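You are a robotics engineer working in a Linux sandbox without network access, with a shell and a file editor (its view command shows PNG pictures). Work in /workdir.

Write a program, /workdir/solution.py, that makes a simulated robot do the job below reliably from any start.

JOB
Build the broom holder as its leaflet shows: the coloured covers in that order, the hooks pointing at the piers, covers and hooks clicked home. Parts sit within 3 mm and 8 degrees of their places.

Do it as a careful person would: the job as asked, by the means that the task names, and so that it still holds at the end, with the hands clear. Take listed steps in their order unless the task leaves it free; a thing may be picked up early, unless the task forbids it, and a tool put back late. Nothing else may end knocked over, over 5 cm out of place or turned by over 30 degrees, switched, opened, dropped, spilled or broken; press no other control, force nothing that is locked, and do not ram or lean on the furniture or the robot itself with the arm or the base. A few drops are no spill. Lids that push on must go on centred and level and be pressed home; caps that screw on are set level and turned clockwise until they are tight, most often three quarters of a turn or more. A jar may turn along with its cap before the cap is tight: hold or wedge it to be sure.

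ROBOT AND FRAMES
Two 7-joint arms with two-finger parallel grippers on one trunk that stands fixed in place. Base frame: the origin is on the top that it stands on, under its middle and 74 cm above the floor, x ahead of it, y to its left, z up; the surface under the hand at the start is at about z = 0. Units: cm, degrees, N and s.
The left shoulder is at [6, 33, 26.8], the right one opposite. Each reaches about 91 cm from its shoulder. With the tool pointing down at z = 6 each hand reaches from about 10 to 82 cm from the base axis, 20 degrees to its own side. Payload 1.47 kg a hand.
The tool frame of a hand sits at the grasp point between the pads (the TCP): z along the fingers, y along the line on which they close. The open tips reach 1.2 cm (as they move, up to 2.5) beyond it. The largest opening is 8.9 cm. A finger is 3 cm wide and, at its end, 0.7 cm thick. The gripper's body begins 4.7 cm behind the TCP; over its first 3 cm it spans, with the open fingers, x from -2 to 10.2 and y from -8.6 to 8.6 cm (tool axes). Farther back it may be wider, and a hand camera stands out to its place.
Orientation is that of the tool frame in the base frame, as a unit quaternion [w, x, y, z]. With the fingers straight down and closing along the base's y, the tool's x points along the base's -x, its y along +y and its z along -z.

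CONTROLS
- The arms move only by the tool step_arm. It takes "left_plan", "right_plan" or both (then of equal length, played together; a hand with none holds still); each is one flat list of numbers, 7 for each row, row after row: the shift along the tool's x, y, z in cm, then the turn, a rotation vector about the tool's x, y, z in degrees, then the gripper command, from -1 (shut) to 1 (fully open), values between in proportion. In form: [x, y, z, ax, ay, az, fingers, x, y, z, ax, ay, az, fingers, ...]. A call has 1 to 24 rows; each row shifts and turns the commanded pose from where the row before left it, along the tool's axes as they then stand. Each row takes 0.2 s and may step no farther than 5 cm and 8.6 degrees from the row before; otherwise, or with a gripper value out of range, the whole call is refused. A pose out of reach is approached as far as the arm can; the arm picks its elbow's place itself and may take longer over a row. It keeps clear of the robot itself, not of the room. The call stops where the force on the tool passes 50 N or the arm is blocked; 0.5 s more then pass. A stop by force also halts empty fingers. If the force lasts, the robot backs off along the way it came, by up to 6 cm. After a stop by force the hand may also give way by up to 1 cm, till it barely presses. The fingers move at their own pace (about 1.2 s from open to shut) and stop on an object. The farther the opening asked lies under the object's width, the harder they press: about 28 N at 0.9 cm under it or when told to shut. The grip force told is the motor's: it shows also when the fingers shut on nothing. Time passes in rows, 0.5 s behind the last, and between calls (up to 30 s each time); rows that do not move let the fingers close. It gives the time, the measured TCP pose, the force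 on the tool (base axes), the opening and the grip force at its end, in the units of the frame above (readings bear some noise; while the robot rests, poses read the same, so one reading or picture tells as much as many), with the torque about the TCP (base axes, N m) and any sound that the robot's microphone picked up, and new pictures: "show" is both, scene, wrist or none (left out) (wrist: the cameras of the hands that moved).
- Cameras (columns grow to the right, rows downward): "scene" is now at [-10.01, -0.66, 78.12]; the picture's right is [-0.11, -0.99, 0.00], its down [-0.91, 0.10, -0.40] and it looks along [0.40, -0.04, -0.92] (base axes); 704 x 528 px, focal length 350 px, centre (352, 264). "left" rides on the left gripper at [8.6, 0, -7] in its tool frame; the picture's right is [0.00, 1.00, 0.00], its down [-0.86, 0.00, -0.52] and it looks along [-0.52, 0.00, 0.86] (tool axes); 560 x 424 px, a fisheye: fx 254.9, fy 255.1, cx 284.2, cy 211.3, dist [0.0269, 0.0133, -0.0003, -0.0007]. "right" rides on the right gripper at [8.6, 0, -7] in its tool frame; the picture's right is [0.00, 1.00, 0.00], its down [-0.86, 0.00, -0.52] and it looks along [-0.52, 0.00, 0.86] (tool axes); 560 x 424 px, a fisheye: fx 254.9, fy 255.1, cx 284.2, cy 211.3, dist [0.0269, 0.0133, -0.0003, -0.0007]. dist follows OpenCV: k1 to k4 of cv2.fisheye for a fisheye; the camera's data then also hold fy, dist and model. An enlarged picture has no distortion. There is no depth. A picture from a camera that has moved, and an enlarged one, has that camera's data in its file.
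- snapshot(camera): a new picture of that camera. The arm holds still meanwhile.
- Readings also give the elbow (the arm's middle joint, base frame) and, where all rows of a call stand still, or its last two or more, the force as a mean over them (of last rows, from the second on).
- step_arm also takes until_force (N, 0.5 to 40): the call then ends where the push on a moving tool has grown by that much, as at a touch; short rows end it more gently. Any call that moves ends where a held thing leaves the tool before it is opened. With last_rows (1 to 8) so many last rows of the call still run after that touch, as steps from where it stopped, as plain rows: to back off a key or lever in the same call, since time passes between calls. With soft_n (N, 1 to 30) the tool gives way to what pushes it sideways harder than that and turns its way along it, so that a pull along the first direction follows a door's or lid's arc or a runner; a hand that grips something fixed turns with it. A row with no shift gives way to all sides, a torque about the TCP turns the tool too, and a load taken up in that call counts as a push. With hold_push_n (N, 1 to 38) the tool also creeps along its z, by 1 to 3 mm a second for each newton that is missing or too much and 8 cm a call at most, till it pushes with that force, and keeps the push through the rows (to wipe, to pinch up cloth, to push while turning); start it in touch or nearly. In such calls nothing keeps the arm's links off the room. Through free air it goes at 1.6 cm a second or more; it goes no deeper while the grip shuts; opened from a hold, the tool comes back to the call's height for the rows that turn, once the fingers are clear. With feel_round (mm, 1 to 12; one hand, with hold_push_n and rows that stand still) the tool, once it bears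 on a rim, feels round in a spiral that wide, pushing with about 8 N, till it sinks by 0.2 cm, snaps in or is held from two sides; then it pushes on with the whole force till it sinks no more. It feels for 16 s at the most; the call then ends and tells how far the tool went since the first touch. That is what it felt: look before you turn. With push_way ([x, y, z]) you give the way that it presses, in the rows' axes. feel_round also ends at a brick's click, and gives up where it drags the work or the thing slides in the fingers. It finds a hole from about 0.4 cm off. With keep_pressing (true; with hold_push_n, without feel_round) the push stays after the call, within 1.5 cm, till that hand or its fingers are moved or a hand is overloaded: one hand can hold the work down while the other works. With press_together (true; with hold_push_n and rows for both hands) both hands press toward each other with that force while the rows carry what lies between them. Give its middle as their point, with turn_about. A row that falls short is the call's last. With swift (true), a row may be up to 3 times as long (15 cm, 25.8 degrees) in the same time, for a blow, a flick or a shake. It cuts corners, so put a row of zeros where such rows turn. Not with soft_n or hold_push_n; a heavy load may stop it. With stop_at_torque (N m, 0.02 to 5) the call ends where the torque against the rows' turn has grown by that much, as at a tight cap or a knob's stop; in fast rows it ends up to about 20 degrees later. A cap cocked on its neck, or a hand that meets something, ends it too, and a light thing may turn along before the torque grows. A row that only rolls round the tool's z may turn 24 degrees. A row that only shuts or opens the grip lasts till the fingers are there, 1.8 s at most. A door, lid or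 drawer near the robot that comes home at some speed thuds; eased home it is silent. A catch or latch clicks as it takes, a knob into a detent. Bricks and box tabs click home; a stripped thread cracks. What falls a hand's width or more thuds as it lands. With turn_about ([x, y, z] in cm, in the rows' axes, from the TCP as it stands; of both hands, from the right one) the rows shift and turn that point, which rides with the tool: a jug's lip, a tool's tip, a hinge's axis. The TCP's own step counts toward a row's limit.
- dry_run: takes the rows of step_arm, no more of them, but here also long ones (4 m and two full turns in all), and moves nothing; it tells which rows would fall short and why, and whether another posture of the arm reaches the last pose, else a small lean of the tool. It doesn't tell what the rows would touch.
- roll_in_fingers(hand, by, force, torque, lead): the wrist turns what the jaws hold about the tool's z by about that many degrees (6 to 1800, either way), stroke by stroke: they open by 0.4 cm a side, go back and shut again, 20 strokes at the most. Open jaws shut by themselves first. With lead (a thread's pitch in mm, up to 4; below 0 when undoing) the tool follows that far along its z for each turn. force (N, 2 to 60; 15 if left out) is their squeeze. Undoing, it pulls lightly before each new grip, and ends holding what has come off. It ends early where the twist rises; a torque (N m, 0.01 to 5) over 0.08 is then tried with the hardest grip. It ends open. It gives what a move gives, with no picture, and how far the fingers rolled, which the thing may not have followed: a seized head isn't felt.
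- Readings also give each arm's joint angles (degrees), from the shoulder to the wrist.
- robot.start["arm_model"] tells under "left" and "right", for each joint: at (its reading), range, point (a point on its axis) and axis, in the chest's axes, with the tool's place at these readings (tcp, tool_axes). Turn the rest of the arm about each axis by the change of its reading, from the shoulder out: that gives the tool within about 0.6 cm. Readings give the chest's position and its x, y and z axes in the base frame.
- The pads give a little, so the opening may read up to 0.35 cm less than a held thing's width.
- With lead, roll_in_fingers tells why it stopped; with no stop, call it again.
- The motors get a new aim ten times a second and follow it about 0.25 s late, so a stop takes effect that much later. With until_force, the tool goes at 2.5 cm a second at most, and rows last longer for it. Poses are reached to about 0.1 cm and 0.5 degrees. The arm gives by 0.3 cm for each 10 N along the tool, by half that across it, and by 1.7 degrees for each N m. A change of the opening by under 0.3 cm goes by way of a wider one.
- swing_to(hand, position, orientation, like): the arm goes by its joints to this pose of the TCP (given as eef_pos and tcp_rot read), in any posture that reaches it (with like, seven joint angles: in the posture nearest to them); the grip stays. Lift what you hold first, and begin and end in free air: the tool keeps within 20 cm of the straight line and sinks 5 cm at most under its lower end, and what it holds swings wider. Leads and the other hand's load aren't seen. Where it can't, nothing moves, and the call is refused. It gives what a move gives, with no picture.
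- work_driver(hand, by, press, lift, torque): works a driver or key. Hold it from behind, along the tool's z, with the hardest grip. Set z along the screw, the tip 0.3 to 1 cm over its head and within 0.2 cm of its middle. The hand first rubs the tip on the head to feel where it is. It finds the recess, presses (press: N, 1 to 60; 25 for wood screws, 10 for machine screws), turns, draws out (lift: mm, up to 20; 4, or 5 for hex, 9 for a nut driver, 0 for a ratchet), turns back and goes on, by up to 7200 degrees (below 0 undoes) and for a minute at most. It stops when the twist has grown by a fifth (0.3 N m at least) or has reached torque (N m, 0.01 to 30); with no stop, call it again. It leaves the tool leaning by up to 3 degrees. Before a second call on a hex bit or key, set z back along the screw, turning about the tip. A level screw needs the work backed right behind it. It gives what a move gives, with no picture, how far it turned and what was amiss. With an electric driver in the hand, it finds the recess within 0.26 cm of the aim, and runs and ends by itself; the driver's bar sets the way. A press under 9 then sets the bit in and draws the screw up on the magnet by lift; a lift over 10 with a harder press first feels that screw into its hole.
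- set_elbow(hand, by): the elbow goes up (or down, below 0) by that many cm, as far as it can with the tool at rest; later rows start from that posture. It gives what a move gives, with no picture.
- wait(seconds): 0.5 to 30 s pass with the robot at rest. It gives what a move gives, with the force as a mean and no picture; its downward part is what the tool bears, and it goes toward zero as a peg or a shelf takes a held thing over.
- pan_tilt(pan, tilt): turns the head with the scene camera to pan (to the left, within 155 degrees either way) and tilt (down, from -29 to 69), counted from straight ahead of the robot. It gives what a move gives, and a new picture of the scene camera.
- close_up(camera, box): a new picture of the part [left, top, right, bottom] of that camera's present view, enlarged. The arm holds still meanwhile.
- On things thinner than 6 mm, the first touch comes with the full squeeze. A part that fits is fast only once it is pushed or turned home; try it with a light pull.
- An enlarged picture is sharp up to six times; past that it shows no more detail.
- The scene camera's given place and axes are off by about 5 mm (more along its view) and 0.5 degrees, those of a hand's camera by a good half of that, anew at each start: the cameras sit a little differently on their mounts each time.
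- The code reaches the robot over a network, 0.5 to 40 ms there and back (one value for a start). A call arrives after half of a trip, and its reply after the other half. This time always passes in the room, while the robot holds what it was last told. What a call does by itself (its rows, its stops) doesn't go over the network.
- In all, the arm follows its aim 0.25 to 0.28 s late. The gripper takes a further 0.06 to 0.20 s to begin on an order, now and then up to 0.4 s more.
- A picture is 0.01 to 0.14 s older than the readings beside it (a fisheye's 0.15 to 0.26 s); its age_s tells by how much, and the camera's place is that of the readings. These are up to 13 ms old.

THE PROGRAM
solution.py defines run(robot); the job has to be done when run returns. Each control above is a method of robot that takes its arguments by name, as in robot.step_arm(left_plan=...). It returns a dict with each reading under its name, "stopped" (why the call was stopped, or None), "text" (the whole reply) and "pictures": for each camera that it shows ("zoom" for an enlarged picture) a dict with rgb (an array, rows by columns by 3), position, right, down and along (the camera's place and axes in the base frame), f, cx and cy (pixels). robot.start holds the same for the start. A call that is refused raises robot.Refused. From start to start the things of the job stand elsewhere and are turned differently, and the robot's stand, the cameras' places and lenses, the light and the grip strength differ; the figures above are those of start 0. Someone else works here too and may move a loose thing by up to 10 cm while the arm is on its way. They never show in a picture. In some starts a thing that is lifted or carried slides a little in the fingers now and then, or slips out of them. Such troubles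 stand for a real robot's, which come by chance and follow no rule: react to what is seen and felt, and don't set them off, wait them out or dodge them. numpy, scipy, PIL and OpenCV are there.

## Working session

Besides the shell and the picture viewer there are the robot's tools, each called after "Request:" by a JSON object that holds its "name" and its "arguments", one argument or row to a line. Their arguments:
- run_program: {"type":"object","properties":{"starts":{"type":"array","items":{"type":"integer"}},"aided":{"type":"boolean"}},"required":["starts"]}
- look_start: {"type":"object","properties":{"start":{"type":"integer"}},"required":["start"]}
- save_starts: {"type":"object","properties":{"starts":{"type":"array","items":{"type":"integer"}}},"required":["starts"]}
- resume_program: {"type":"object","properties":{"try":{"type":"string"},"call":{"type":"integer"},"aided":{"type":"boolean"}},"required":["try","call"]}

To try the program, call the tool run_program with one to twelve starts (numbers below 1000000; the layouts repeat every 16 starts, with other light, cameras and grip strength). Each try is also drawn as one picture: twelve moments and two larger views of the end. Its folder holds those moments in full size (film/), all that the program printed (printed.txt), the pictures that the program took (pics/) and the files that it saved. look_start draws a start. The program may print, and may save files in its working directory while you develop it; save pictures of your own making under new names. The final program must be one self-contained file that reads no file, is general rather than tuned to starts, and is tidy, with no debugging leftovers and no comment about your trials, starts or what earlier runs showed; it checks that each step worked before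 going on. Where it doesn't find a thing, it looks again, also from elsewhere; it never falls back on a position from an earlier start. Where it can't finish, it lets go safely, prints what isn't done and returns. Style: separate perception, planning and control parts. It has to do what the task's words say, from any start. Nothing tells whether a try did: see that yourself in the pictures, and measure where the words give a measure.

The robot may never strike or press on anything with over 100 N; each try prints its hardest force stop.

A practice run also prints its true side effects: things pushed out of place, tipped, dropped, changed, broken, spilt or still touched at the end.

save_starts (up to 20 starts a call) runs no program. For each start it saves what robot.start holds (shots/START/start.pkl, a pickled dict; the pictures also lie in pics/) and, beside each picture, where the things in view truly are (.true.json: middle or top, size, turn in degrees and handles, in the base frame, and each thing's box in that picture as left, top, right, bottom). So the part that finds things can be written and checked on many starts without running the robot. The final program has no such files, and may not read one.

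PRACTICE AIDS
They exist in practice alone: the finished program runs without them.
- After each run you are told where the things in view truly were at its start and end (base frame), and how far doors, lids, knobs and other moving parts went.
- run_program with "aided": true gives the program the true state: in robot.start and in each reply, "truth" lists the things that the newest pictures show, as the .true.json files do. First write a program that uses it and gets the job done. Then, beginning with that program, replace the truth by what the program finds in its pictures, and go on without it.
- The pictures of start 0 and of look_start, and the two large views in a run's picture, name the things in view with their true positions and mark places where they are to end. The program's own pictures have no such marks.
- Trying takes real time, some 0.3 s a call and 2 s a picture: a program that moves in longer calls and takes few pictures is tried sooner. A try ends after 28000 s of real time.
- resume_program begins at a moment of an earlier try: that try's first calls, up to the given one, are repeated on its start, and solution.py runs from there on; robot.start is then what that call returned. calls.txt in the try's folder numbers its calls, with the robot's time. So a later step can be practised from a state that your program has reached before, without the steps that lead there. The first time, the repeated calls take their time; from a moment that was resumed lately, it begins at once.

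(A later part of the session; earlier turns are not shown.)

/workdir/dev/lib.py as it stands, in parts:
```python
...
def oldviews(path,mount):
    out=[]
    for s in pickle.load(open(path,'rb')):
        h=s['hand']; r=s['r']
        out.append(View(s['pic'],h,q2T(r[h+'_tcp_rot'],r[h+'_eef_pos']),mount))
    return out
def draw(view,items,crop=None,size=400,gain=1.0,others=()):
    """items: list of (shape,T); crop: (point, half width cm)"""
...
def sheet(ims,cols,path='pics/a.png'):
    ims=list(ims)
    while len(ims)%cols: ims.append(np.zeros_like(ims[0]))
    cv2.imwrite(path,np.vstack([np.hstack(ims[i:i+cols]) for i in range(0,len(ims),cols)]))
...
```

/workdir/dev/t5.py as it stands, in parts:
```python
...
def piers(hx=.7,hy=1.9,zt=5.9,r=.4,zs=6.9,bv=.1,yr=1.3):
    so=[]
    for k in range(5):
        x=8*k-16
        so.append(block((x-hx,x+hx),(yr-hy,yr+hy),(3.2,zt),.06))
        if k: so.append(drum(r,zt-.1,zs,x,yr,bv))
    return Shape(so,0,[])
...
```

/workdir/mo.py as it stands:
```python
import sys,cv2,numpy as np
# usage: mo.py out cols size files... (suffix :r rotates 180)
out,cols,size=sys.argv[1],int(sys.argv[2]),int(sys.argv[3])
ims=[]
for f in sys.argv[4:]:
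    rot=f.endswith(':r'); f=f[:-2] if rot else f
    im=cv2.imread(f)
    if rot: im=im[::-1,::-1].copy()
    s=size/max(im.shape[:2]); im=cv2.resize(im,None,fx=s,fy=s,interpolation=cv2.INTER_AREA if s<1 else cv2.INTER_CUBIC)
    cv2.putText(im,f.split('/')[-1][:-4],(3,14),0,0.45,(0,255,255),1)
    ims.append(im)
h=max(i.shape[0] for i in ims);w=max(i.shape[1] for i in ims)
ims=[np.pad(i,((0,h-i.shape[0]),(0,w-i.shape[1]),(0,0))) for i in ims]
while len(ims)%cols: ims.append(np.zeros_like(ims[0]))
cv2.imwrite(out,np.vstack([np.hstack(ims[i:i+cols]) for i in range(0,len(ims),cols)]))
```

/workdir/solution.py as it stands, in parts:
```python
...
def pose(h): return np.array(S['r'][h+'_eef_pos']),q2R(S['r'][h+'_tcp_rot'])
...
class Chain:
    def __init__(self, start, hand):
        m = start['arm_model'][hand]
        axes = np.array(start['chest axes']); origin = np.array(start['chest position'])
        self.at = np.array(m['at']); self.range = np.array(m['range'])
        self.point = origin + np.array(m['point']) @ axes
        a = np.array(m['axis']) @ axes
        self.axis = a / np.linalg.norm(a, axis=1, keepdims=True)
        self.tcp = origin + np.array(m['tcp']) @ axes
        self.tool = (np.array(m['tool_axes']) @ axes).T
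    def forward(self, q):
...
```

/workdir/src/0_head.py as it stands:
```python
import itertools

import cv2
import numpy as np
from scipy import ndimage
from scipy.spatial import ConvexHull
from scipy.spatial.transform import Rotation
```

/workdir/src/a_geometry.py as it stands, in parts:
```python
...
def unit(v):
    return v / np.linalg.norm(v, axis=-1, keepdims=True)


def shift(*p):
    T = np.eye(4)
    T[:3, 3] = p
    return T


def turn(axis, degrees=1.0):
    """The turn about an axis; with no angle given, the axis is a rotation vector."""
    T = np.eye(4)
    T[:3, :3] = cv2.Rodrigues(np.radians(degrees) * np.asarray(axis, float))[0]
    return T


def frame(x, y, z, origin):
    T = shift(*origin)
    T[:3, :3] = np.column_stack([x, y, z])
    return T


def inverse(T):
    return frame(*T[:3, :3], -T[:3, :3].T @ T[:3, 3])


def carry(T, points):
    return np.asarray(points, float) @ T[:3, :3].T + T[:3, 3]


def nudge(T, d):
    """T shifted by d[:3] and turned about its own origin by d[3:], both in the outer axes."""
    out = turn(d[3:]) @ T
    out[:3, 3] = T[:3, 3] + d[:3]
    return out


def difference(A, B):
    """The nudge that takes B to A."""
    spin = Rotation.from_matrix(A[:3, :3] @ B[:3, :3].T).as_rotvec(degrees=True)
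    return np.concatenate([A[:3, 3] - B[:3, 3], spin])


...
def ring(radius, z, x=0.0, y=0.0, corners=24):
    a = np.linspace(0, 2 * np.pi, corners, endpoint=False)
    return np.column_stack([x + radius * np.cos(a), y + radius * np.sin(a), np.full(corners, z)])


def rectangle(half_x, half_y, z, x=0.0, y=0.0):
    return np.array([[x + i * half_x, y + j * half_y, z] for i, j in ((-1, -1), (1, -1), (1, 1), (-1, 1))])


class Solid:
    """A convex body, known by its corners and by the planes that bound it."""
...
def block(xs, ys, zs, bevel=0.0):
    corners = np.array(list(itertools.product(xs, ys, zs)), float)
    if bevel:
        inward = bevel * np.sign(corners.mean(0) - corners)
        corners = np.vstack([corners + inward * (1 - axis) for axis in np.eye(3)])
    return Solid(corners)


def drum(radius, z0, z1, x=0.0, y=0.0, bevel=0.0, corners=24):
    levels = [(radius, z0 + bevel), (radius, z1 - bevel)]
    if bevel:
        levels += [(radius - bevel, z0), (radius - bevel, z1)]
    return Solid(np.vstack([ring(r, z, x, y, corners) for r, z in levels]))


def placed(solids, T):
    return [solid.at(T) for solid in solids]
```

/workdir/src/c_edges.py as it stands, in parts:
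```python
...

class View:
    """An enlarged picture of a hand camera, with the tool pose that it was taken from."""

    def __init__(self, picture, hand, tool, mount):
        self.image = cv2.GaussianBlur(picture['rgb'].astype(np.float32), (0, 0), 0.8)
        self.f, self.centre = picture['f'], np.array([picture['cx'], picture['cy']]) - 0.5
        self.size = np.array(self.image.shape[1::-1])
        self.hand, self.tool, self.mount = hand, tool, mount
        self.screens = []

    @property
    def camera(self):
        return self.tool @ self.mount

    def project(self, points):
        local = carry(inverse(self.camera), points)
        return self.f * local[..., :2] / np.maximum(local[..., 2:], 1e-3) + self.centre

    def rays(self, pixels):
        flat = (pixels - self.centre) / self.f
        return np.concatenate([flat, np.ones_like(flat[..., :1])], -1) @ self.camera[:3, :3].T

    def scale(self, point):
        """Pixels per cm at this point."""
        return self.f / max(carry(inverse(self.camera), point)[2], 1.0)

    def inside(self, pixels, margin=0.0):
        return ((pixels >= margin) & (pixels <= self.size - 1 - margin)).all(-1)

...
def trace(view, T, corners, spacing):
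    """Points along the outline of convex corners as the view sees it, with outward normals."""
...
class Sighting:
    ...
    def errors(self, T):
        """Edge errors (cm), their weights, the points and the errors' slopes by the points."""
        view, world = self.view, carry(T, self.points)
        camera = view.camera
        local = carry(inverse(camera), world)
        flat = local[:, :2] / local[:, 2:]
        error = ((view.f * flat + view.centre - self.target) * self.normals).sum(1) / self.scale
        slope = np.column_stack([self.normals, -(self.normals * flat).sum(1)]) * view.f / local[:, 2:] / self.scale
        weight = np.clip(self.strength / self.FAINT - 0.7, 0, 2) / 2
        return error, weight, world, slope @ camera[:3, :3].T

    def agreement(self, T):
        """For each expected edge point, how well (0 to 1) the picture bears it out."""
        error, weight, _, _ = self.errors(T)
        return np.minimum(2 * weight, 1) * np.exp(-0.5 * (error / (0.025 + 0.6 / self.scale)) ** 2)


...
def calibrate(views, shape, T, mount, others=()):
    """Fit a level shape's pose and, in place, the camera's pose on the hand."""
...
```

```bash
cd /workdir; grep -v -e '^like' runs/006_start0/printed.txt | head -28 | cut -c1-150;  P=runs/006_start0/pics; python3 mo.py pics/a.png 3 450 $(ls $P/*zoom.png | tail -3)
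```

```text
swing left p [11.96, 72.0, 30.03] q [0.0, 0.767, 0.642, 0.0] j [-78.1, -16.4, -2.8, 121.9, -0.8, 74.5, -0.7] el [5.2, 29.96, 56.1] F [-0.8, 0.2, 0.0] 
swing right p [36.98, -24.96, 15.04] q [0.004, 1.0, 0.002, -0.001] j [14.0, -23.3, 0.8, 153.2, 0.0, 50.2, 14.5] el [-0.76, -34.47, 55.83] F [-0.8, 0.5
swing [ 0.01 -0.01  0.01] [-0.23  0.11  0.11]
((0, 0, -2), 1, 0, {}) [ 0.07  0.05 -0.15] [0.   0.23 0.11]
((0, 0, 0), 1, 0, {}) [ 0.11  0.07 -0.12] [ 0.11 -0.    0.11]
((0, 0, 0), 4, 0, {}) [ 0.11  0.07 -0.12] [ 0.11 -0.    0.11]
((0, 0, -2), 8, 0, {}) [ 0.06 -0.02  0.  ] [ 0.11 -0.    0.11]
((0, 0, 0), 4, 0, {}) [ 0.05 -0.02  0.02] [ 0.11 -0.    0.11]
((0, 0, -0.5), 2, 1, {}) [0.02 0.   0.02] [ 0.11 -0.    0.11]
((0, 0, -0.5), 2, 1, {}) [-0.04 -0.01  0.02] [ 0.11 -0.    0.11]
((0, 0, -0.5), 2, 1, {}) [-0.06  0.    0.04] [ 0.11 -0.    0.11]
((0, 0, -0.1), 1, 1, {}) [-0.02  0.    0.02] [ 0.11 -0.    0.11]
((0, 0, -0.1), 1, 1, {}) [ 0.   -0.02  0.  ] [ 0.11 -0.    0.11]
((0.1, 0, 0), 1, 1, {}) [-0.1  -0.02  0.01] [ 0.11 -0.    0.11]
((0.1, 0, 0), 1, 1, {}) [-0.09 -0.02  0.  ] [ 0.11 -0.    0.11]
((0, 0.05, 0), 1, 1, {}) [-0.09 -0.07  0.  ] [ 0.11 -0.    0.11]
((0, 0.05, 0), 1, 1, {}) [-0.06 -0.03 -0.01] [ 0.11 -0.    0.11]
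((0, 0.02, 0), 1, 1, {}) [-0.06 -0.05 -0.01] [ 0.11 -0.    0.11]
((0, 0, 3), 1, 1, {}) [-0.04  0.05  0.  ] [ 0.11 -0.11  0.11]
((0, 0, -1), 5, 0, {'until_force': 5}) [-0.09 -0.04  0.  ] [ 0.11 -0.    0.11]
((0, 0, -1), 5, 0, {'until_force': 5}) [-0.02 -0.04  0.01] [ 0.11 -0.    0.11]
((0, 0, -1), 20, 0, {'until_force': 5}) [ 0.01  0.02 -0.04] [ 0.11 -0.    0.11]
((0, 0, 3), 1, 1, {}) [ 0.1  -0.01  0.01] [ 0.11 -0.11  0.11]
((0, 0, -1), 5, 0, {'soft_n': 2}) [ 0.1  -0.02 -0.02] [ 0.11 -0.    0.11]
((0, 0, -1), 5, 0, {'soft_n': 2}) [ 0.14 -0.01 -0.01] [ 0.11 -0.    0.11]
wait [ 0.14 -0.01  0.01] [ 0.11 -0.    0.11]
swing right p [37.2, -24.87, 10.31] q [-0.001, 1.0, 0.001, 0.0] j [13.6, -16.3, 1.0, 156.7, 0.6, 39.6, 14.0] el [2.97, -34.07, 56.48] F [-0.9, -0.5, -
swing [0.   0.01 0.01] [ 0.11 -0.    0.11]
```

View /workdir/pics/a.png

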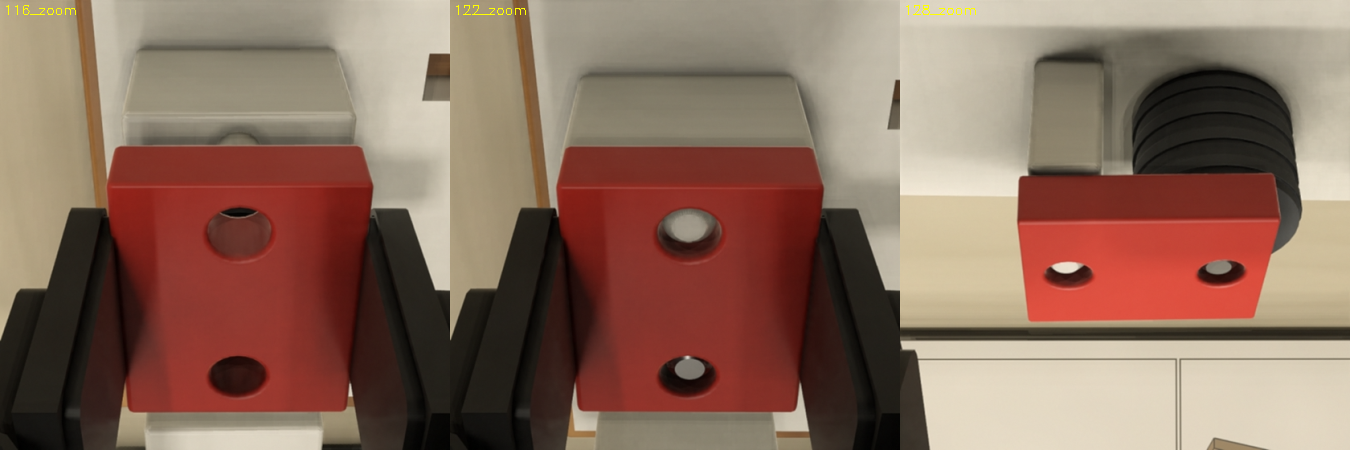

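```bash
cd /workdir
cat > src/b_models.py <<'E'
# --------------------------------------------------------------------------
# Models: the kit, what stands round it, and the gripper
# --------------------------------------------------------------------------

class Shape:
    """Convex solids, the contrast of their outline (None: unused) and outlines marked on their faces."""

    def __init__(self, solids, contrast, marks=()):
        self.solids, self.contrast, self.marks = solids, contrast, list(marks)
        self.corners = np.vstack([solid.corners for solid in solids])
        self.middle = (self.corners.min(0) + self.corners.max(0)) / 2


# The rail's x runs from the pier that has no stud to the far end, its y from the sockets to the piers.
PLATE_Z, PIER_Z, PIN_Z = 3.2, 6.0, 6.9
PIER_XS, PIER_Y, SOCKET_Y = (-16.0, -8.0, 0.0, 8.0, 16.0), 1.4, -3.0
AXLE_XS = tuple(x - 3.0 for x in PIER_XS[1:])
RAIL = Shape(
    [block((-19.5, 19.5), (-4.8, 4.8), (0, 1.8)), block((-17.5, 17.5), (-4.2, 4.2), (1.8, PLATE_Z))]
    + [block((x - 0.75, x + 0.75), (PIER_Y - 1.9, PIER_Y + 1.9), (PLATE_Z, PIER_Z)) for x in PIER_XS]
    + [drum(0.4, PIER_Z, PIN_Z, x, PIER_Y, corners=8) for x in PIER_XS[1:]],
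    None,
    [(rectangle(17.5, 4.2, PLATE_Z), Z, -1)]
    + [(rectangle(0.52, 0.52, PLATE_Z, x, SOCKET_Y), Z, 1) for x in PIER_XS]
    + [(ring(0.415, PLATE_Z, x, PIER_Y), Z, 1) for x in AXLE_XS])

# Each part's origin is the middle of its underside as it is fitted; a hook's nose points along y.
AXLE = Shape([drum(0.4, 0, 4.9, bevel=0.12)], 0, [(ring(0.28, 4.9), Z, 0), (ring(0.28, 0), -Z, 0)])
ROLLER = Shape([drum(1.66, 0, 2.72, bevel=0.1, corners=32)], 1,
               [(ring(0.44, 2.6), Z, 1), (ring(0.44, 0.12), -Z, 1)])
COVER = Shape([block((-2.4, 2.4), (-1.9, 1.9), (0, 1.1), 0.03)], 0,
              [(ring(0.47, z, x), side, 1) for x in (-1.5, 1.5) for z, side in ((1.1, Z), (0.0, -Z))])
HOOK_COLLAR = block((-0.8, 0.8), (-0.8, 0.8), (1.1, 1.43), 0.08)
HOOK = Shape([Solid(np.vstack([rectangle(0.39, 0.39, 0), rectangle(0.5, 0.5, 0.14), rectangle(0.5, 0.5, 1.1)])),
              HOOK_COLLAR,
              block((-0.56, 0.56), (-0.4, 0.4), (1.35, 4.3), 0.09),
              block((-0.56, 0.56), (-0.4, 1.48), (3.78, 4.5), 0.09)], 1)

TRAY_HALF, TRAY_FLOOR, TRAY_RIM = np.array([13.75, 9.75]), 0.4, 1.5
TRAY_WALLS = ([block((-13.75, 13.75), (-9.75, 9.75), (0, TRAY_FLOOR))]
              + [block((s * 13.3, s * 13.75), (-9.75, 9.75), (0, TRAY_RIM)) for s in (-1, 1)]
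              + [block((-13.75, 13.75), (s * 9.3, s * 9.75), (0, TRAY_RIM)) for s in (-1, 1)])


def finger_tip(width):
    """How far the finger tips reach beyond the TCP at this opening."""
    return np.sqrt(5.5 ** 2 - (width / 2 - 0.9) ** 2) - 2.99


@functools.lru_cache(maxsize=None)
def finger_solids(width):
    tip, inner = finger_tip(width), width / 2
    solids = []
    for s in (-1, 1):
        solids += [block((-1.5, 1.5), (s * inner, s * (inner + 0.7)), (tip - 4.2, tip)),
                   block((-1.0, 1.0), (s * (inner + 0.5), s * (inner + 1.4)), (tip - 4.6, tip - 1.7)),
                   Solid([[x, s * (inner + y), tip - z] for x in (-1.1, 1.1)
                          for y, z in ((0.5, 3.6), (1.7, 3.6), (3.6, 5.8), (3.6, 7.4), (0.5, 7.4))])]
    return solids


PALM = [Solid(np.vstack([rectangle(2.0, 5.2, -4.7), rectangle(3.3, 5.4, -9.0), rectangle(3.8, 4.6, -14.0)])),
        block((-5.6, -2.5), (-1.5, 1.5), (-11.5, -7.3)),
        Solid(carry(shift(8.6, 0, -7) @ turn(Y, -31.2), block((-1.5, 1.5), (-1.7, 1.7), (-2.6, 0.2)).corners)),
        Solid([[x, y, z - dz] for x, z in ((3, -11.0), (8.6, -7.6)) for y in (-1, 1) for dz in (0, 1.4)]),
        drum(4.2, -20, -14, corners=8)]


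E
sed -i 's/^import itertools/import functools\nimport itertools/' src/0_head.py
cat > dev/t7.py <<'E'
exec(open('dev/lib.py').read())
CAM=frame([0,1,0],unit(np.array([-0.8556,0,-0.5176])),unit(np.array([-0.5176,0,0.8556])),[8.6,0,-7])
T0=shift(27.2,-5.2,0)@turn(Z,-91)
ml,mr=CAM.copy(),CAM.copy()
VL=oldviews('runs/003_start0/shots.pkl',ml); VR=oldviews('runs/004_start0/shots.pkl',mr)
TL,a=calibrate(VL[:9],RAIL,T0,ml); TR,b=calibrate(VR[:5],RAIL,T0,mr); print(TL[:3,3],TR[:3,3],a,b)
if __name__=='__main__':
  def wire(v,solids,T,crop,size=520):
    return draw(v,[(Shape([s],1),T) for s in solids],crop,size,1.8)
  ims=[wire(VR[i],finger_solids(w)+PALM,VR[i+1].tool,(carry(VR[i+1].tool,[2,0,-7]),11)) for i,w in ((20,1.14),(22,1.14))]
  V=oldviews('runs/005_start0/shots.pkl',ml)
  ims.append(wire(V[0],finger_solids(2.52),V[0].tool,None))
  sheet(ims,3)
E
python3 dev/t7.py
```

```text
[27.209 -5.217  0.016] [27.202 -5.177 -0.041] [np.float64(0.9778848619678127), np.float64(0.9569894822601929), np.float64(0.9766442548759321), np.float64(0.9876236998247813), np.float64(0.9524352227212084), np.float64(0.8609193188385839), np.float64(0.9717009693167076), np.float64(0.921985397482275), np.float64(0.8526390606028846)] [np.float64(0.9398758757402861), np.float64(0.9410767371083519), np.float64(0.8916964162607952), np.float64(0.9415932455198927), np.float64(0.9597771178319936)]
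```

View /workdir/pics/a.png

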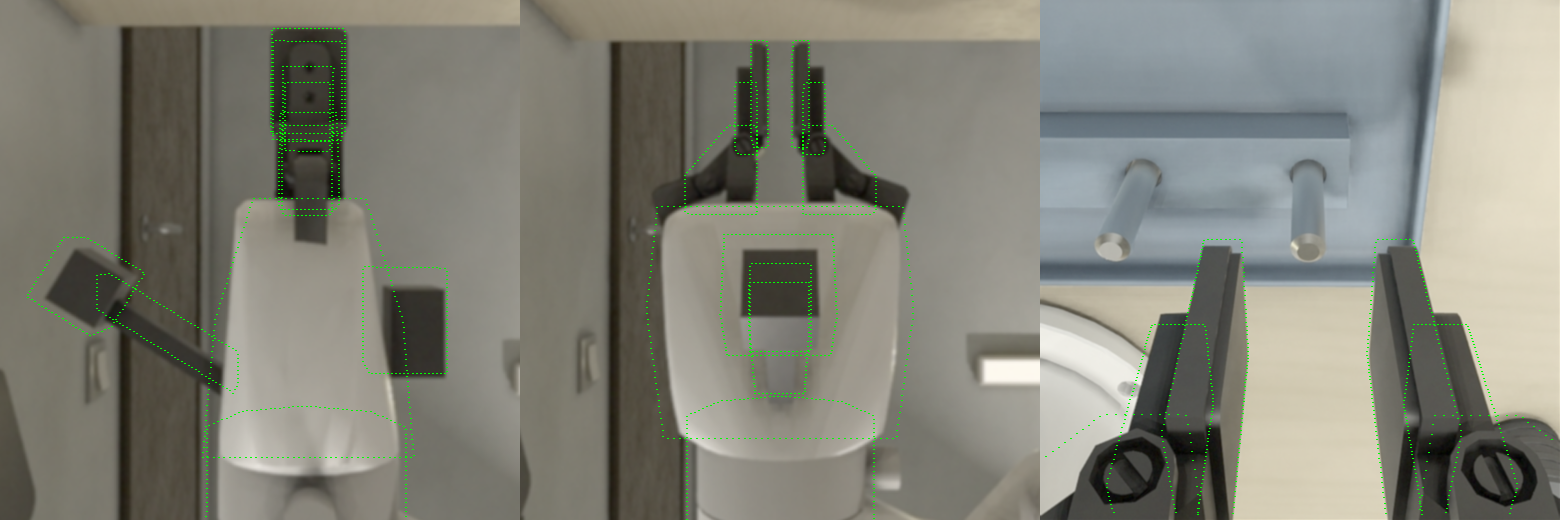

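```bash
cd /workdir; python3 - <<'E'
s=open('src/b_models.py').read()
a=s.index('@functools.lru_cache'); 
s=s[:a]+'''@functools.lru_cache(maxsize=None)
def finger_solids(width):
    tip, inner = finger_tip(width), width / 2
    outer = max(5.5, inner + 4.2)
    solids = []
    for s in (-1, 1):
        link = ((inner + 0.3, 3.7), (inner + 1.7, 3.7), (outer, 6.5), (outer, 8.0), (inner + 0.3, 8.0))
        solids += [block((-1.5, 1.5), (s * inner, s * (inner + 0.7)), (tip - 4.2, tip)),
                   block((-0.9, 0.9), (s * (inner + 0.5), s * (inner + 1.4)), (tip - 4.6, tip - 1.1)),
                   Solid([[x, s * y, tip - back] for x in (-1.2, 1.2) for y, back in link])]
    return solids


PALM = [Solid(np.vstack([rectangle(2.0, 5.2, -4.7), rectangle(3.3, 5.2, -9.0), rectangle(3.8, 4.4, -14.5)])),
        block((-5.6, -2.5), (-1.5, 1.5), (-11.7, -7.7)),
        block((-1.3, 1.3), (-1.3, 1.3), (-2.5, 0.1)).at(shift(8.6, 0, -7) @ turn(Y, -31.2)),
        Solid([[x, y, z - dz] for x, z in ((3, -11.0), (8.6, -7.8)) for y in (-1, 1) for dz in (0, 1.2)])]


def skin(solid, spacing):
    """Points spread over a solid's surface."""
    points = [solid.corners]
    for a, b, c in solid.corners[ConvexHull(solid.corners).simplices]:
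        n = int(np.ceil(max(np.linalg.norm(b - a), np.linalg.norm(c - a), np.linalg.norm(c - b)) / spacing))
        points.append([a + (b - a) * i / n + (c - a) * j / n for i in range(n + 1) for j in range(n + 1 - i)])
    points = np.vstack(points)
    return points[np.unique(np.round(points / spacing), axis=0, return_index=True)[1]]


@functools.lru_cache(maxsize=None)
def finger_points(width):
    return np.vstack([skin(solid, 1.3 if k % 3 == 2 else 0.6) for k, solid in enumerate(finger_solids(width))])


PALM_POINTS = np.vstack([skin(solid, 1.6) for solid in PALM])


'''
open('src/b_models.py','w').write(s)

s=open('src/c_edges.py').read()
a=s.index('class View'); b=s.index('    def scale(self')
s=s[:a]+'''class View:
    """A hand camera's picture, with the tool pose that it was taken from and the camera's mount."""

    def __init__(self, picture, tool, mount, screens=()):
        self.image = cv2.GaussianBlur(picture['rgb'].astype(np.float32), (0, 0), 0.8)
        self.lens = Lens(picture)
        self.size = np.array(self.image.shape[1::-1])
        self.tool, self.mount, self.screens = tool, mount, list(screens)

    @property
    def camera(self):
        return self.tool @ self.mount

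    def project(self, points):
        return self.lens.project(carry(inverse(self.camera), points))

    def rays(self, pixels):
        """Directions (base axes) through the pixels, each one cm long along the camera's axis."""
        return self.lens.rays(pixels) @ self.camera[:3, :3].T

'''+s[b:]
s=s.replace('''class View:''','''class Lens:
    """A pinhole or fisheye lens; points are in the camera's own frame."""

    def __init__(self, picture):
        self.f = np.array([picture['f'], picture.get('fy', picture['f'])])
        self.centre = np.array([picture['cx'], picture['cy']]) - 0.5
        self.bend = np.append(np.asarray(picture['dist'])[3::-1], 1.0) if picture.get('model') == 'fisheye' else None

    def project(self, points):
        if self.bend is None:
            return self.f * points[..., :2] / np.maximum(points[..., 2:], 1e-3) + self.centre
        aside = np.linalg.norm(points[..., :2], axis=-1, keepdims=True) + 1e-9
        angle = np.minimum(np.arctan2(aside, points[..., 2:]), 1.6)
        return self.f * angle * np.polyval(self.bend, angle ** 2) * points[..., :2] / aside + self.centre

    def rays(self, pixels):
        flat = (pixels - self.centre) / self.f
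        if self.bend is not None:
            angle = radius = np.linalg.norm(flat, axis=-1, keepdims=True) + 1e-9
            for _ in range(6):
                angle = radius / np.polyval(self.bend, angle ** 2)
            flat = flat * np.tan(np.minimum(angle, 1.5)) / radius
        return np.concatenate([flat, np.ones_like(flat[..., :1])], -1)


class View:''',1)
s=s.replace('''        return self.f / max(carry(inverse(self.camera), point)[2], 1.0)''','''        local = carry(inverse(self.camera), point)
        return self.lens.f[0] / max(local[2] if self.lens.bend is None else np.linalg.norm(local), 1.0)''')
s=s.replace('''        return ((pixels >= margin) & (pixels <= self.size - 1 - margin)).all(-1)''','''        framed = ((pixels >= margin) & (pixels <= self.size - 1 - margin)).all(-1)
        if self.lens.bend is None:
            return framed
        return framed & (np.linalg.norm((pixels - self.lens.centre) / self.lens.f, axis=-1) < 1.08)''')
a=s.index('        view, world = self.view'); b=s.index('    def agreement')
s=s[:a]+'''        world = carry(T, self.points)
        probes = world + 0.01 * np.vstack([np.zeros(3), np.eye(3)])[:, None]
        error = ((self.view.project(probes) - self.target) * self.normals).sum(-1) / self.scale
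        weight = np.clip(self.strength / self.FAINT - 0.7, 0, 2) / 2
        return error[0], weight, world, (error[1:] - error[0]).T / 0.01

'''+s[b:]
open('src/c_edges.py','w').write(s)
E
cat > src/f_arms.py <<'E'
# --------------------------------------------------------------------------
# Planning 1: arm postures and collision-free routes
# --------------------------------------------------------------------------

class Obstacles:
    """The table top and some solids on it."""

    def __init__(self, solids):
        self.solids = list(solids)
        self.boxes = [(solid.corners.min(0), solid.corners.max(0)) for solid in self.solids]

    def clearance(self, points, most, table=True):
        """The free distance round each point, told up to the given most."""
        flat = points.reshape(-1, 3)
        free = np.minimum(flat[:, 2], most) if table else np.full(len(flat), float(most))
        lowest, highest = flat.min(0) - most, flat.max(0) + most
        for solid, (low, high) in zip(self.solids, self.boxes):
            if (low < highest).all() and (high > lowest).all():
                near = np.flatnonzero(((flat > low - most) & (flat < high + most)).all(1))
                if len(near):
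                    free[near] = np.minimum(free[near], solid.clearance(flat[near]))
        return free.reshape(points.shape[:-1])

    def least(self, poses, points, most, table=True):
        """For each pose, the least clearance of these points that ride on it."""
        world = points @ poses[:, :3, :3].transpose(0, 2, 1) + poses[:, None, :3, 3]
        return self.clearance(world, most, table).min(1)


class Arm:
    """Kinematics of one arm, worked for many postures at once."""

    LEVER = 25.0
    WRIST_RADIUS = 4.6

    def __init__(self, start, name):
        model, chest = start['arm_model'][name], frame(*start['chest axes'], start['chest position'])
        self.rest, self.limits = np.array(model['at']), np.array(model['range'])
        self.points = carry(chest, model['point'])
        self.axes = unit(np.array(model['axis']) @ chest[:3, :3].T)
        self.tool = chest @ frame(*model['tool_axes'], model['tcp'])
        self.foot = self.points[0] * [1, 1, 0]
        x, y, _ = self.foot
        self.column = [drum(6.5, 0, 1.4, x, y, corners=16), drum(4.9, 0, 32, x, y, corners=16)]
        spread = np.random.default_rng(1).uniform(-1, 1, (36, 7))
        self.seeds = [0, -20, 0, 125, 0, 65, 0] + spread * [70, 40, 50, 45, 130, 50, 170]

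    def forward(self, postures):
        """Each joint's point and axis, and the tool's pose."""
        n = len(postures)
        R, t = np.tile(np.eye(3), (n, 1, 1)), np.zeros((n, 3))
        points, axes = np.empty((n, 7, 3)), np.empty((n, 7, 3))
        angles = np.radians(postures - self.rest)[:, :, None, None]
        for i, (point, axis) in enumerate(zip(self.points, self.axes)):
            points[:, i], axes[:, i] = R @ point + t, R @ axis
            K = np.cross(np.eye(3), axis)
            R = R @ (np.eye(3) + np.sin(angles[:, i]) * K + (1 - np.cos(angles[:, i])) * (K @ K))
            t = points[:, i] - R @ point
        moved = np.tile(np.eye(4), (n, 1, 1))
        moved[:, :3, :3], moved[:, :3, 3] = R, t
        return points, axes, moved @ self.tool

    def solve(self, poses, postures, steps=14, tidy=0.0):
        """Postures near the given ones that reach the poses, and whether they do.

        With tidy, the spare freedom is used to straighten the elbow and to leave the joints' ends.
        """
        q = np.array(postures, float)
        low, high = self.limits[:, 0] + 3, self.limits[:, 1] - 3
        for step in range(steps):
            points, axes, tools = self.forward(q)
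            spin = poses[..., :3, :3] @ tools[:, :3, :3].transpose(0, 2, 1)
            sine = 0.5 * (spin - spin.transpose(0, 2, 1))[:, [2, 0, 1], [1, 2, 0]]
            angle = np.arctan2(np.linalg.norm(sine, axis=1), 0.5 * (np.trace(spin, axis1=1, axis2=2) - 1))
            error = np.hstack([poses[..., :3, 3] - tools[:, :3, 3], self.LEVER * angle[:, None] * unit(sine + 1e-12)])
            J = np.concatenate([np.cross(axes, tools[:, None, :3, 3] - points), self.LEVER * axes], 2)
            back = J @ np.linalg.inv(J.transpose(0, 2, 1) @ J + 1.5 * np.eye(6))
            change = np.degrees(back @ error[..., None])
            if tidy and step < steps - 6:
                wish = -tidy * q * [0, 0, 1, 0, 0.3, 0, 0] + np.clip(q, low + 18, high - 18) - q
                change += wish[..., None] - back @ (J.transpose(0, 2, 1) @ wish[..., None])
            change = change[..., 0]
            q = np.clip(q + change / np.maximum(1, np.abs(change).max(1, keepdims=True) / 30), low, high)
        return q, np.linalg.norm(error, axis=1) < 0.08

    def link_centres(self, postures):
        """Centres of spheres that cover the elbow, the forearm and the wrist, and the tool's pose."""
        points, axes, tools = self.forward(postures)
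        elbow, wrist = points[:, 3], points[:, 4]
        forearm = axes[:, 4] * np.sign(((elbow - wrist) * axes[:, 4]).sum(1))[:, None]
        behind = [tools[:, :3, 3] - back * tools[:, :3, 2] for back in (17.0, 21.0, 25.0)]
        centres = [elbow] + [wrist + t * forearm for t in (32, 24, 16, 8, 0)] + behind
        return np.stack(centres, 1), tools

    def link_clearance(self, postures, obstacles, most=4.0):
        centres, _ = self.link_centres(postures)
        return obstacles.clearance(centres, most + self.WRIST_RADIUS).min(1) - self.WRIST_RADIUS

    def strain(self, postures):
        """How awkward each posture is."""
        slack = np.minimum(postures - self.limits[:, 0], self.limits[:, 1] - postures)
        near_end = (np.maximum(0, 1 - slack / 18) ** 2).sum(1)
        stretched = np.maximum(0, 1 - (postures[:, 3] - self.limits[3, 0]) / 40)
        return np.abs(postures) @ [0.002, 0, 0.01, 0, 0.004, 0, 0.001] + 2 * near_end + stretched

    def reach(self, paths, now, obstacles):
        """For each list of tool poses: the best postures that follow it (or None), and their cost."""
        paths = np.array(paths)
        seeds = np.vstack([self.seeds, now])
        owner = np.repeat(np.arange(len(paths)), len(seeds))
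        q, good = self.solve(paths[owner, 0], np.tile(seeds, (len(paths), 1)), steps=30, tidy=0.3)
        owner, postures = owner[good], q[good][:, None]
        for k in range(1, paths.shape[1]):
            if len(owner):
                q, good = self.solve(paths[owner, k], postures[:, -1], steps=10)
                good &= np.abs(q - postures[:, -1]).max(1) < 45
                owner, postures = owner[good], np.concatenate([postures, q[:, None]], 1)[good]
        best, costs = [None] * len(paths), np.full(len(paths), np.inf)
        if len(owner):
            flat = postures.reshape(-1, 7)
            free = self.link_clearance(flat, obstacles).reshape(len(owner), -1).min(1)
            cost = self.strain(flat).reshape(len(owner), -1).max(1) + 0.5 * (4 - free)
            cost += 0.002 * np.abs(postures[:, -1] - now).max(1) + np.where(free < 1.0, np.inf, 0)
            for k in np.argsort(-cost):
                if np.isfinite(cost[k]):
                    best[owner[k]], costs[owner[k]] = postures[k], cost[k]
        return best, costs

    def clearance(self, postures, obstacles, riders, most=4.0):
        """The least clearance of the links and of the points that ride on the tool."""
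        tools = self.forward(postures)[2]
        return np.minimum(self.link_clearance(postures, obstacles, most), obstacles.least(tools, riders, most))

    def clear_between(self, a, b, obstacles, riders):
        """Whether the joints may go straight from a to b: with 2.5 cm to spare, or nearly as much as at the ends."""
        share = np.linspace(0, 1, int(np.abs(b - a).max() / 3) + 6)[:, None]
        postures = a + share * (b - a)
        free = self.clearance(postures, obstacles, riders)
        tcp = self.forward(postures)[2][:, :3, 3]
        need = [free[end] - 0.3 + 0.15 * np.linalg.norm(tcp - tcp[end], axis=1) for end in (0, -1)]
        return (free >= np.minimum(2.5, np.minimum(*need))).all()

    def above(self, posture):
        """Postures like this one with the tool drawn up into free air."""
        tool = self.forward(posture[None])[2][0]
        outward = (tool[:3, 3] - self.foot) * [1, 1, 0]
        radius = np.linalg.norm(outward)
        moves = [unit(outward) * (np.clip(radius, 26, far) - radius) + Z * max(height - tool[2, 3], 3)
                 for height, far in ((19, 58), (27, 42))]
        q, good = self.solve(np.array([shift(*move) @ tool for move in moves]), [posture] * len(moves))
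        return list(q[good])

    def routes(self, a, b, obstacles, riders):
        """Lists of postures that lead from a to b clear of the obstacles, the simplest first."""
        known = {}

        def clear(p, q):
            key = (p.tobytes(), q.tobytes())
            if key not in known:
                known[key] = self.clear_between(p, q, obstacles, riders)
            return known[key]

        if clear(a, b):
            yield [b]
        ups, downs = ([[]] + [[q] for q in self.above(end)] for end in (a, b))
        hubs = [[]] + [[np.array([j1, -25, 0, 125, 0, 80, (a[6] + b[6]) / 2])] for j1 in ((a[0] + b[0]) / 2, 0, -45)]
        for hub, up, down in itertools.product(hubs, ups, downs):
            way = [a] + up + hub + down + [b]
            if len(way) > 2 and all(clear(p, q) for p, q in zip(way, way[1:])):
                yield way[1:]

    def legs(self, a, b):
        """The way from a to b, cut into legs on which the tool keeps near a straight line."""
        tcp = self.forward(np.array([a, (a + b) / 2, b]))[2][:, :3, 3]
        bow = tcp[1] - (tcp[0] + tcp[2]) / 2
        if np.linalg.norm(bow) < 12 and tcp[1, 2] > min(tcp[0, 2], tcp[2, 2]) - 3:
            return [b]
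        return self.legs(a, (a + b) / 2) + self.legs((a + b) / 2, b)


E
cat > src/h_control.py <<'E'
# --------------------------------------------------------------------------
# Control: the two hands
# --------------------------------------------------------------------------

class Setback(Exception):
    """A step did not work out; the robot is at rest and may try again."""


class Link:
    """The connection to the robot: keeps the newest readings and the sounds heard."""

    def __init__(self, robot):
        self.robot, self.readings, self.sounds = robot, dict(robot.start), []

    def call(self, control, **arguments):
        reply = getattr(self.robot, control)(**arguments)
        self.readings.update(reply)
        self.sounds += [line for line in reply['text'].lower().splitlines() if line.startswith('heard')]
        return reply

    def heard(self, word, since):
        return any(word in sound for sound in self.sounds[since:])


class Hand:
    """One arm with its gripper and camera."""

    FULL_WIDTH = 8.9

    def __init__(self, link, name):
        self.link, self.name = link, name
        start = link.robot.start
        self.arm = Arm(start, name)
        self.side = np.sign(self.arm.foot[1])
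        picture = start['pictures'].get(name) or link.call('snapshot', camera=name)['pictures'][name]
        self.lens, self.picture_size = Lens(picture), np.array(picture['rgb'].shape[1::-1])
        along = unit(np.array(picture['along']))
        down = unit(np.cross(along, picture['right']))
        self.mount = inverse(self.tool) @ frame(np.cross(down, along), down, along, picture['position'])
        self.aim, self.opening, self.load = self.tool, self.FULL_WIDTH, None
        self.at_rest = True

    def reading(self, what):
        return self.link.readings[f'{self.name}_{what}']

    @property
    def tool(self):
        w, x, y, z = self.reading('tcp_rot')
        return frame(*Rotation.from_quat([x, y, z, w]).as_matrix().T, self.reading('eef_pos'))

    @property
    def posture(self):
        return np.array(self.reading('joint angles'), float)

    @property
    def width(self):
        return round(float(np.clip(self.reading('grip_width'), 0, self.FULL_WIDTH)), 1)

    def riders(self):
        """Points on everything that moves with the tool."""
        return np.vstack([finger_points(self.width), PALM_POINTS] + ([] if self.load is None else [self.load]))

    def rest(self):
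        if not self.at_rest:
            self.link.call('wait', seconds=0.8)
            self.at_rest = True

    def play(self, steps, **options):
        """Run rows (shift and turn in tool axes); tells why they were stopped, if so."""
        command = 2 * self.opening / self.FULL_WIDTH - 1
        plan = [float(value) for step in steps for value in (*step, command)]
        self.at_rest = False
        return self.link.call('step_arm', **{f'{self.name}_plan': plan}, **options)['stopped']

    def set_opening(self, width):
        self.opening = float(np.clip(width, 0, self.FULL_WIDTH))
        self.play([np.zeros(6)])

    def glide(self, goal, pace=2.0, **options):
        """Move straight to a pose at this pace (cm a row); tells why it stopped short, if so."""
        start, (distance, angle) = self.aim, gap(goal, self.aim)
        count = int(np.ceil(max(distance / pace, angle / 6, 1)))
        move, steps = difference(goal, start), []
        for k in range(count):
            axes = nudge(start, move * k / count)[:3, :3]
            steps.append(np.concatenate([move[:3] @ axes, move[3:] @ axes]) / count)
        for first in range(0, count, 24):
            stopped = self.play(steps[first:first + 24], **options)
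            if stopped:
                share = (self.tool[:3, 3] - start[:3, 3]) @ move[:3] / max(distance, 1e-3) ** 2
                self.aim = nudge(start, move * share)
                return stopped
        self.aim = goal
        return None

    def can_glide(self, goals):
        """Whether the robot itself finds straight moves through these poses in reach."""
        plan, here = [], self.aim
        for goal in goals:
            move = difference(goal, here)
            plan += [*move[:3] @ here[:3, :3], *move[3:] @ here[:3, :3], 2 * self.opening / self.FULL_WIDTH - 1]
            here = goal
        reply = self.link.robot.dry_run(**{f'{self.name}_plan': [float(value) for value in plan]})
        return 'fall short' not in reply['text']

    def swing(self, goal, posture=None):
        """Go by the joints, which is the most exact way; tells whether the hand got there."""
        x, y, z, w = Rotation.from_matrix(goal[:3, :3]).as_quat()
        like = self.posture if posture is None else posture
        try:
            reply = self.link.call('swing_to', hand=self.name, position=goal[:3, 3].tolist(),
                                   orientation=[float(w), float(x), float(y), float(z)], like=like.tolist())
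        except self.link.robot.Refused:
            return False
        self.at_rest = False
        arrived = not reply['stopped'] and gap(self.tool, goal)[0] < 1.0
        self.aim = goal if arrived else self.tool
        return arrived

    def travel(self, goal, posture, obstacles):
        """Go to a pose in a posture, round the obstacles; tells whether the hand got there."""
        start = self.posture
        for route in itertools.islice(self.arm.routes(start, posture, obstacles, self.riders()), 3):
            way = [leg for a, b in zip([start] + route, route) for leg in self.arm.legs(a, b)]
            poses = list(self.arm.forward(np.array(way))[2][:-1]) + [goal]
            if all(self.swing(pose, leg) for pose, leg in zip(poses, way)):
                return True
            if np.abs(self.posture - start).max() > 2:
                return False
        return False

    def view(self, point=None, radius=None):
        """A whole picture, or an enlarged one of this radius round a point."""
        self.rest()
        if point is None:
            picture = self.link.call('snapshot', camera=self.name)['pictures'][self.name]
        else:
            local = carry(inverse(self.tool @ self.mount), point)
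            half = np.clip(self.lens.f[0] * np.arctan(radius / np.linalg.norm(local)), 47, 170)
            middle = np.clip(self.lens.project(local), half, self.picture_size - half)
            box = np.concatenate([middle - half, middle + half]).tolist()
            picture = self.link.call('close_up', camera=self.name, box=box)['pictures']['zoom']
        return View(picture, self.tool, self.mount, placed(finger_solids(self.width) + PALM[:1], self.tool))


def facing_down(x, y, z, camera_heading, lean=0.0):
    """A tool pose with the camera on that side of it; a lean tips the camera's side up."""
    return shift(x, y, z) @ turn(Z, camera_heading) @ turn(Y, -lean) @ turn(X, 180)


E
cat > dev/survey_run.py <<'E'
import pickle,time
def run(robot):
    t0=time.time()
    link=Link(robot); hands=[Hand(link,n) for n in ('left','right')]
    log=[]
    obst=Obstacles(hands[0].arm.column+hands[1].arm.column+[block((-20,50),(-100,100),(0,9)),block((50,80),(-60,60),(0,31))])
    def go(h,T):
        (q,),c=h.arm.reach([[T]],h.posture,obst)
        ok=q is not None and h.travel(T,q[0],obst)
        if not ok: print('FAIL',h.name,T[:3,3],None if q is None else q.round(0))
        return ok
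    for h in hands:
        T=h.tool; T[0,3]=min(T[0,3],38); T[2,3]=max(T[2,3],29); h.glide(T,4)
    park=lambda h: go(h,facing_down(14,h.side*72,30,h.side*80))
    park(hands[1])
    for h in hands:
        s=h.side
        for x,y,z,hd,lean in ((30,8,28,-s*150,8),(30,-6,28,180+s*20,8),(35,4,27,-s*30,20),(36,30,27,0,20),(36,36,27,180-s*30,15),(30,54,27,s*45,20),(10,60,24,s*80,10)):
            if go(h,facing_down(x,s*y,z,hd,lean)):
                h.rest(); pic=link.call('snapshot',camera=h.name)['pictures'][h.name]
                log.append(dict(pic=pic,hand=h.name,tool=h.tool,mount=h.mount.copy(),width=h.width,q={k.name:k.posture for k in hands}))
        park(h)
    pickle.dump(dict(views=log,start={k:v for k,v in robot.start.items() if k!='pictures'}),open('survey.pkl','wb'))
    print('time',time.time()-t0)
E
cat src/*.py dev/survey_run.py > solution.py
```

```text
(no output)
```

Request:
{"name": "run_program", "arguments": {
  "starts": [0,3]
}}

```text
start 0: the program ran to its end; ended at 64 s after 48 calls; force stops 0; side effects: none; picture: runs/007_start0/film.png
truly, at the start (base frame, cm): holder rail middle [27.2, -5.2, 3.5], turned -91.0 degrees; steel axle middle [18.3, 35.1, 2.9], turned -90.0 degrees; rubber roller middle [4.3, 13.4, 1.4], turned 140.0 degrees; steel axle middle [18.3, 30.7, 2.9], turned -90.0 degrees; rubber roller middle [38.1, 6.4, 1.4], turned 0.0 degrees; steel axle middle [18.3, 26.3, 2.9], turned -90.0 degrees; rubber roller middle [45.0, 25.4, 1.4], turned 67.0 degrees; steel axle middle [18.3, 21.9, 2.9], turned -90.0 degrees; rubber roller middle [37.4, -11.3, 1.4], turned -148.0 degrees; red cover middle [44.7, -40.3, 0.6], turned -168.0 degrees; yellow cover middle [37.3, -32.3, 1.0], turned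 -90.0 degrees; green cover middle [35.5, -42.0, 1.0], turned 140.0 degrees; blue cover middle [27.4, -29.3, 1.0], turned -90.0 degrees; cloth hook middle [14.6, -28.6, 2.7], turned 1.0 degrees; cloth hook middle [15.6, -37.0, 2.1], turned 0.0 degrees; cloth hook middle [15.7, -44.7, 2.7], turned 75.0 degrees
truly, at the end (base frame, cm): holder rail middle [27.2, -5.2, 3.5], turned -91.0 degrees; steel axle middle [18.3, 35.1, 2.9], turned -90.0 degrees; rubber roller middle [4.3, 13.4, 1.4], turned 140.0 degrees; steel axle middle [18.3, 30.7, 2.9], turned -90.0 degrees; rubber roller middle [38.1, 6.4, 1.4], turned 0.0 degrees; steel axle middle [18.3, 26.3, 2.9], turned -90.0 degrees; rubber roller middle [45.0, 25.4, 1.4], turned 67.0 degrees; steel axle middle [18.3, 21.9, 2.9], turned -90.0 degrees; rubber roller middle [37.4, -11.3, 1.4], turned -148.0 degrees; red cover middle [44.7, -40.3, 0.6], turned -168.0 degrees; yellow cover middle [37.3, -32.3, 1.0], turned -90.0 degrees; green cover middle [35.5, -42.0, 1.0], turned 140.0 degrees; blue cover middle [27.4, -29.3, 1.0], turned -90.0 degrees; cloth hook middle [14.6, -28.6, 2.7], turned 1.0 degrees; cloth hook middle [15.6, -37.0, 2.1], turned 0.0 degrees; cloth hook middle [15.7, -44.7, 2.7], turned 75.0 degrees
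time 68.74193978309631

start 3: the program ran to its end; ended at 55 s after 46 calls; force stops 0; side effects: none; picture: runs/007_start3/film.png
truly, at the start (base frame, cm): holder rail middle [27.7, 6.1, 3.5], turned 143.0 degrees; steel axle middle [28.3, 40.1, 2.9], turned -90.0 degrees; rubber roller middle [40.1, 48.2, 1.4], turned -55.0 degrees; steel axle middle [28.3, 35.7, 2.9], turned -90.0 degrees; rubber roller middle [27.1, 45.6, 1.4], turned 127.0 degrees; steel axle middle [28.3, 31.3, 2.9], turned -90.0 degrees; rubber roller middle [41.8, 34.9, 1.8], turned -122.0 degrees; steel axle middle [28.3, 26.9, 2.9], turned -90.0 degrees; rubber roller middle [36.9, 41.4, 1.8], turned 24.0 degrees; red cover middle [46.3, -44.6, 0.6], turned 125.0 degrees; yellow cover middle [47.0, -24.5, 1.0], turned 170.0 degrees; green cover middle [40.3, -35.7, 1.0], turned -90.0 degrees; blue cover middle [40.4, -27.3, 1.0], turned -91.0 degrees; cloth hook middle [28.6, -19.6, 2.3], turned -143.0 degrees; cloth hook middle [16.3, -28.1, 2.3], turned -63.0 degrees; cloth hook middle [25.7, -37.8, 1.2], turned 98.0 degrees
truly, at the end (base frame, cm): holder rail middle [27.7, 6.1, 3.5], turned 143.0 degrees; steel axle middle [28.3, 40.1, 2.9], turned -90.0 degrees; rubber roller middle [40.1, 48.2, 1.4], turned -55.0 degrees; steel axle middle [28.3, 35.7, 2.9], turned -90.0 degrees; rubber roller middle [27.1, 45.6, 1.4], turned 127.0 degrees; steel axle middle [28.3, 31.3, 2.9], turned -90.0 degrees; rubber roller middle [41.8, 34.9, 1.8], turned -122.0 degrees; steel axle middle [28.3, 26.9, 2.9], turned -90.0 degrees; rubber roller middle [36.9, 41.4, 1.8], turned 24.0 degrees; red cover middle [46.3, -44.6, 0.6], turned 125.0 degrees; yellow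 cover middle [47.0, -24.5, 1.0], turned 170.0 degrees; green cover middle [40.3, -35.7, 1.0], turned -90.0 degrees; blue cover middle [40.4, -27.3, 1.0], turned -91.0 degrees; cloth hook middle [28.6, -19.6, 2.3], turned -143.0 degrees; cloth hook middle [16.3, -28.1, 2.3], turned -63.0 degrees; cloth hook middle [25.7, -37.8, 1.2], turned 98.0 degrees
FAIL right [ 14. -72.  30.] [[-78. -16.   0. 121.   0.  74.   2.]]
FAIL left [30. -6. 28.] [[  55.   -2.    0.  111.    8.   74. -108.]]
time 60.55062985420227
```

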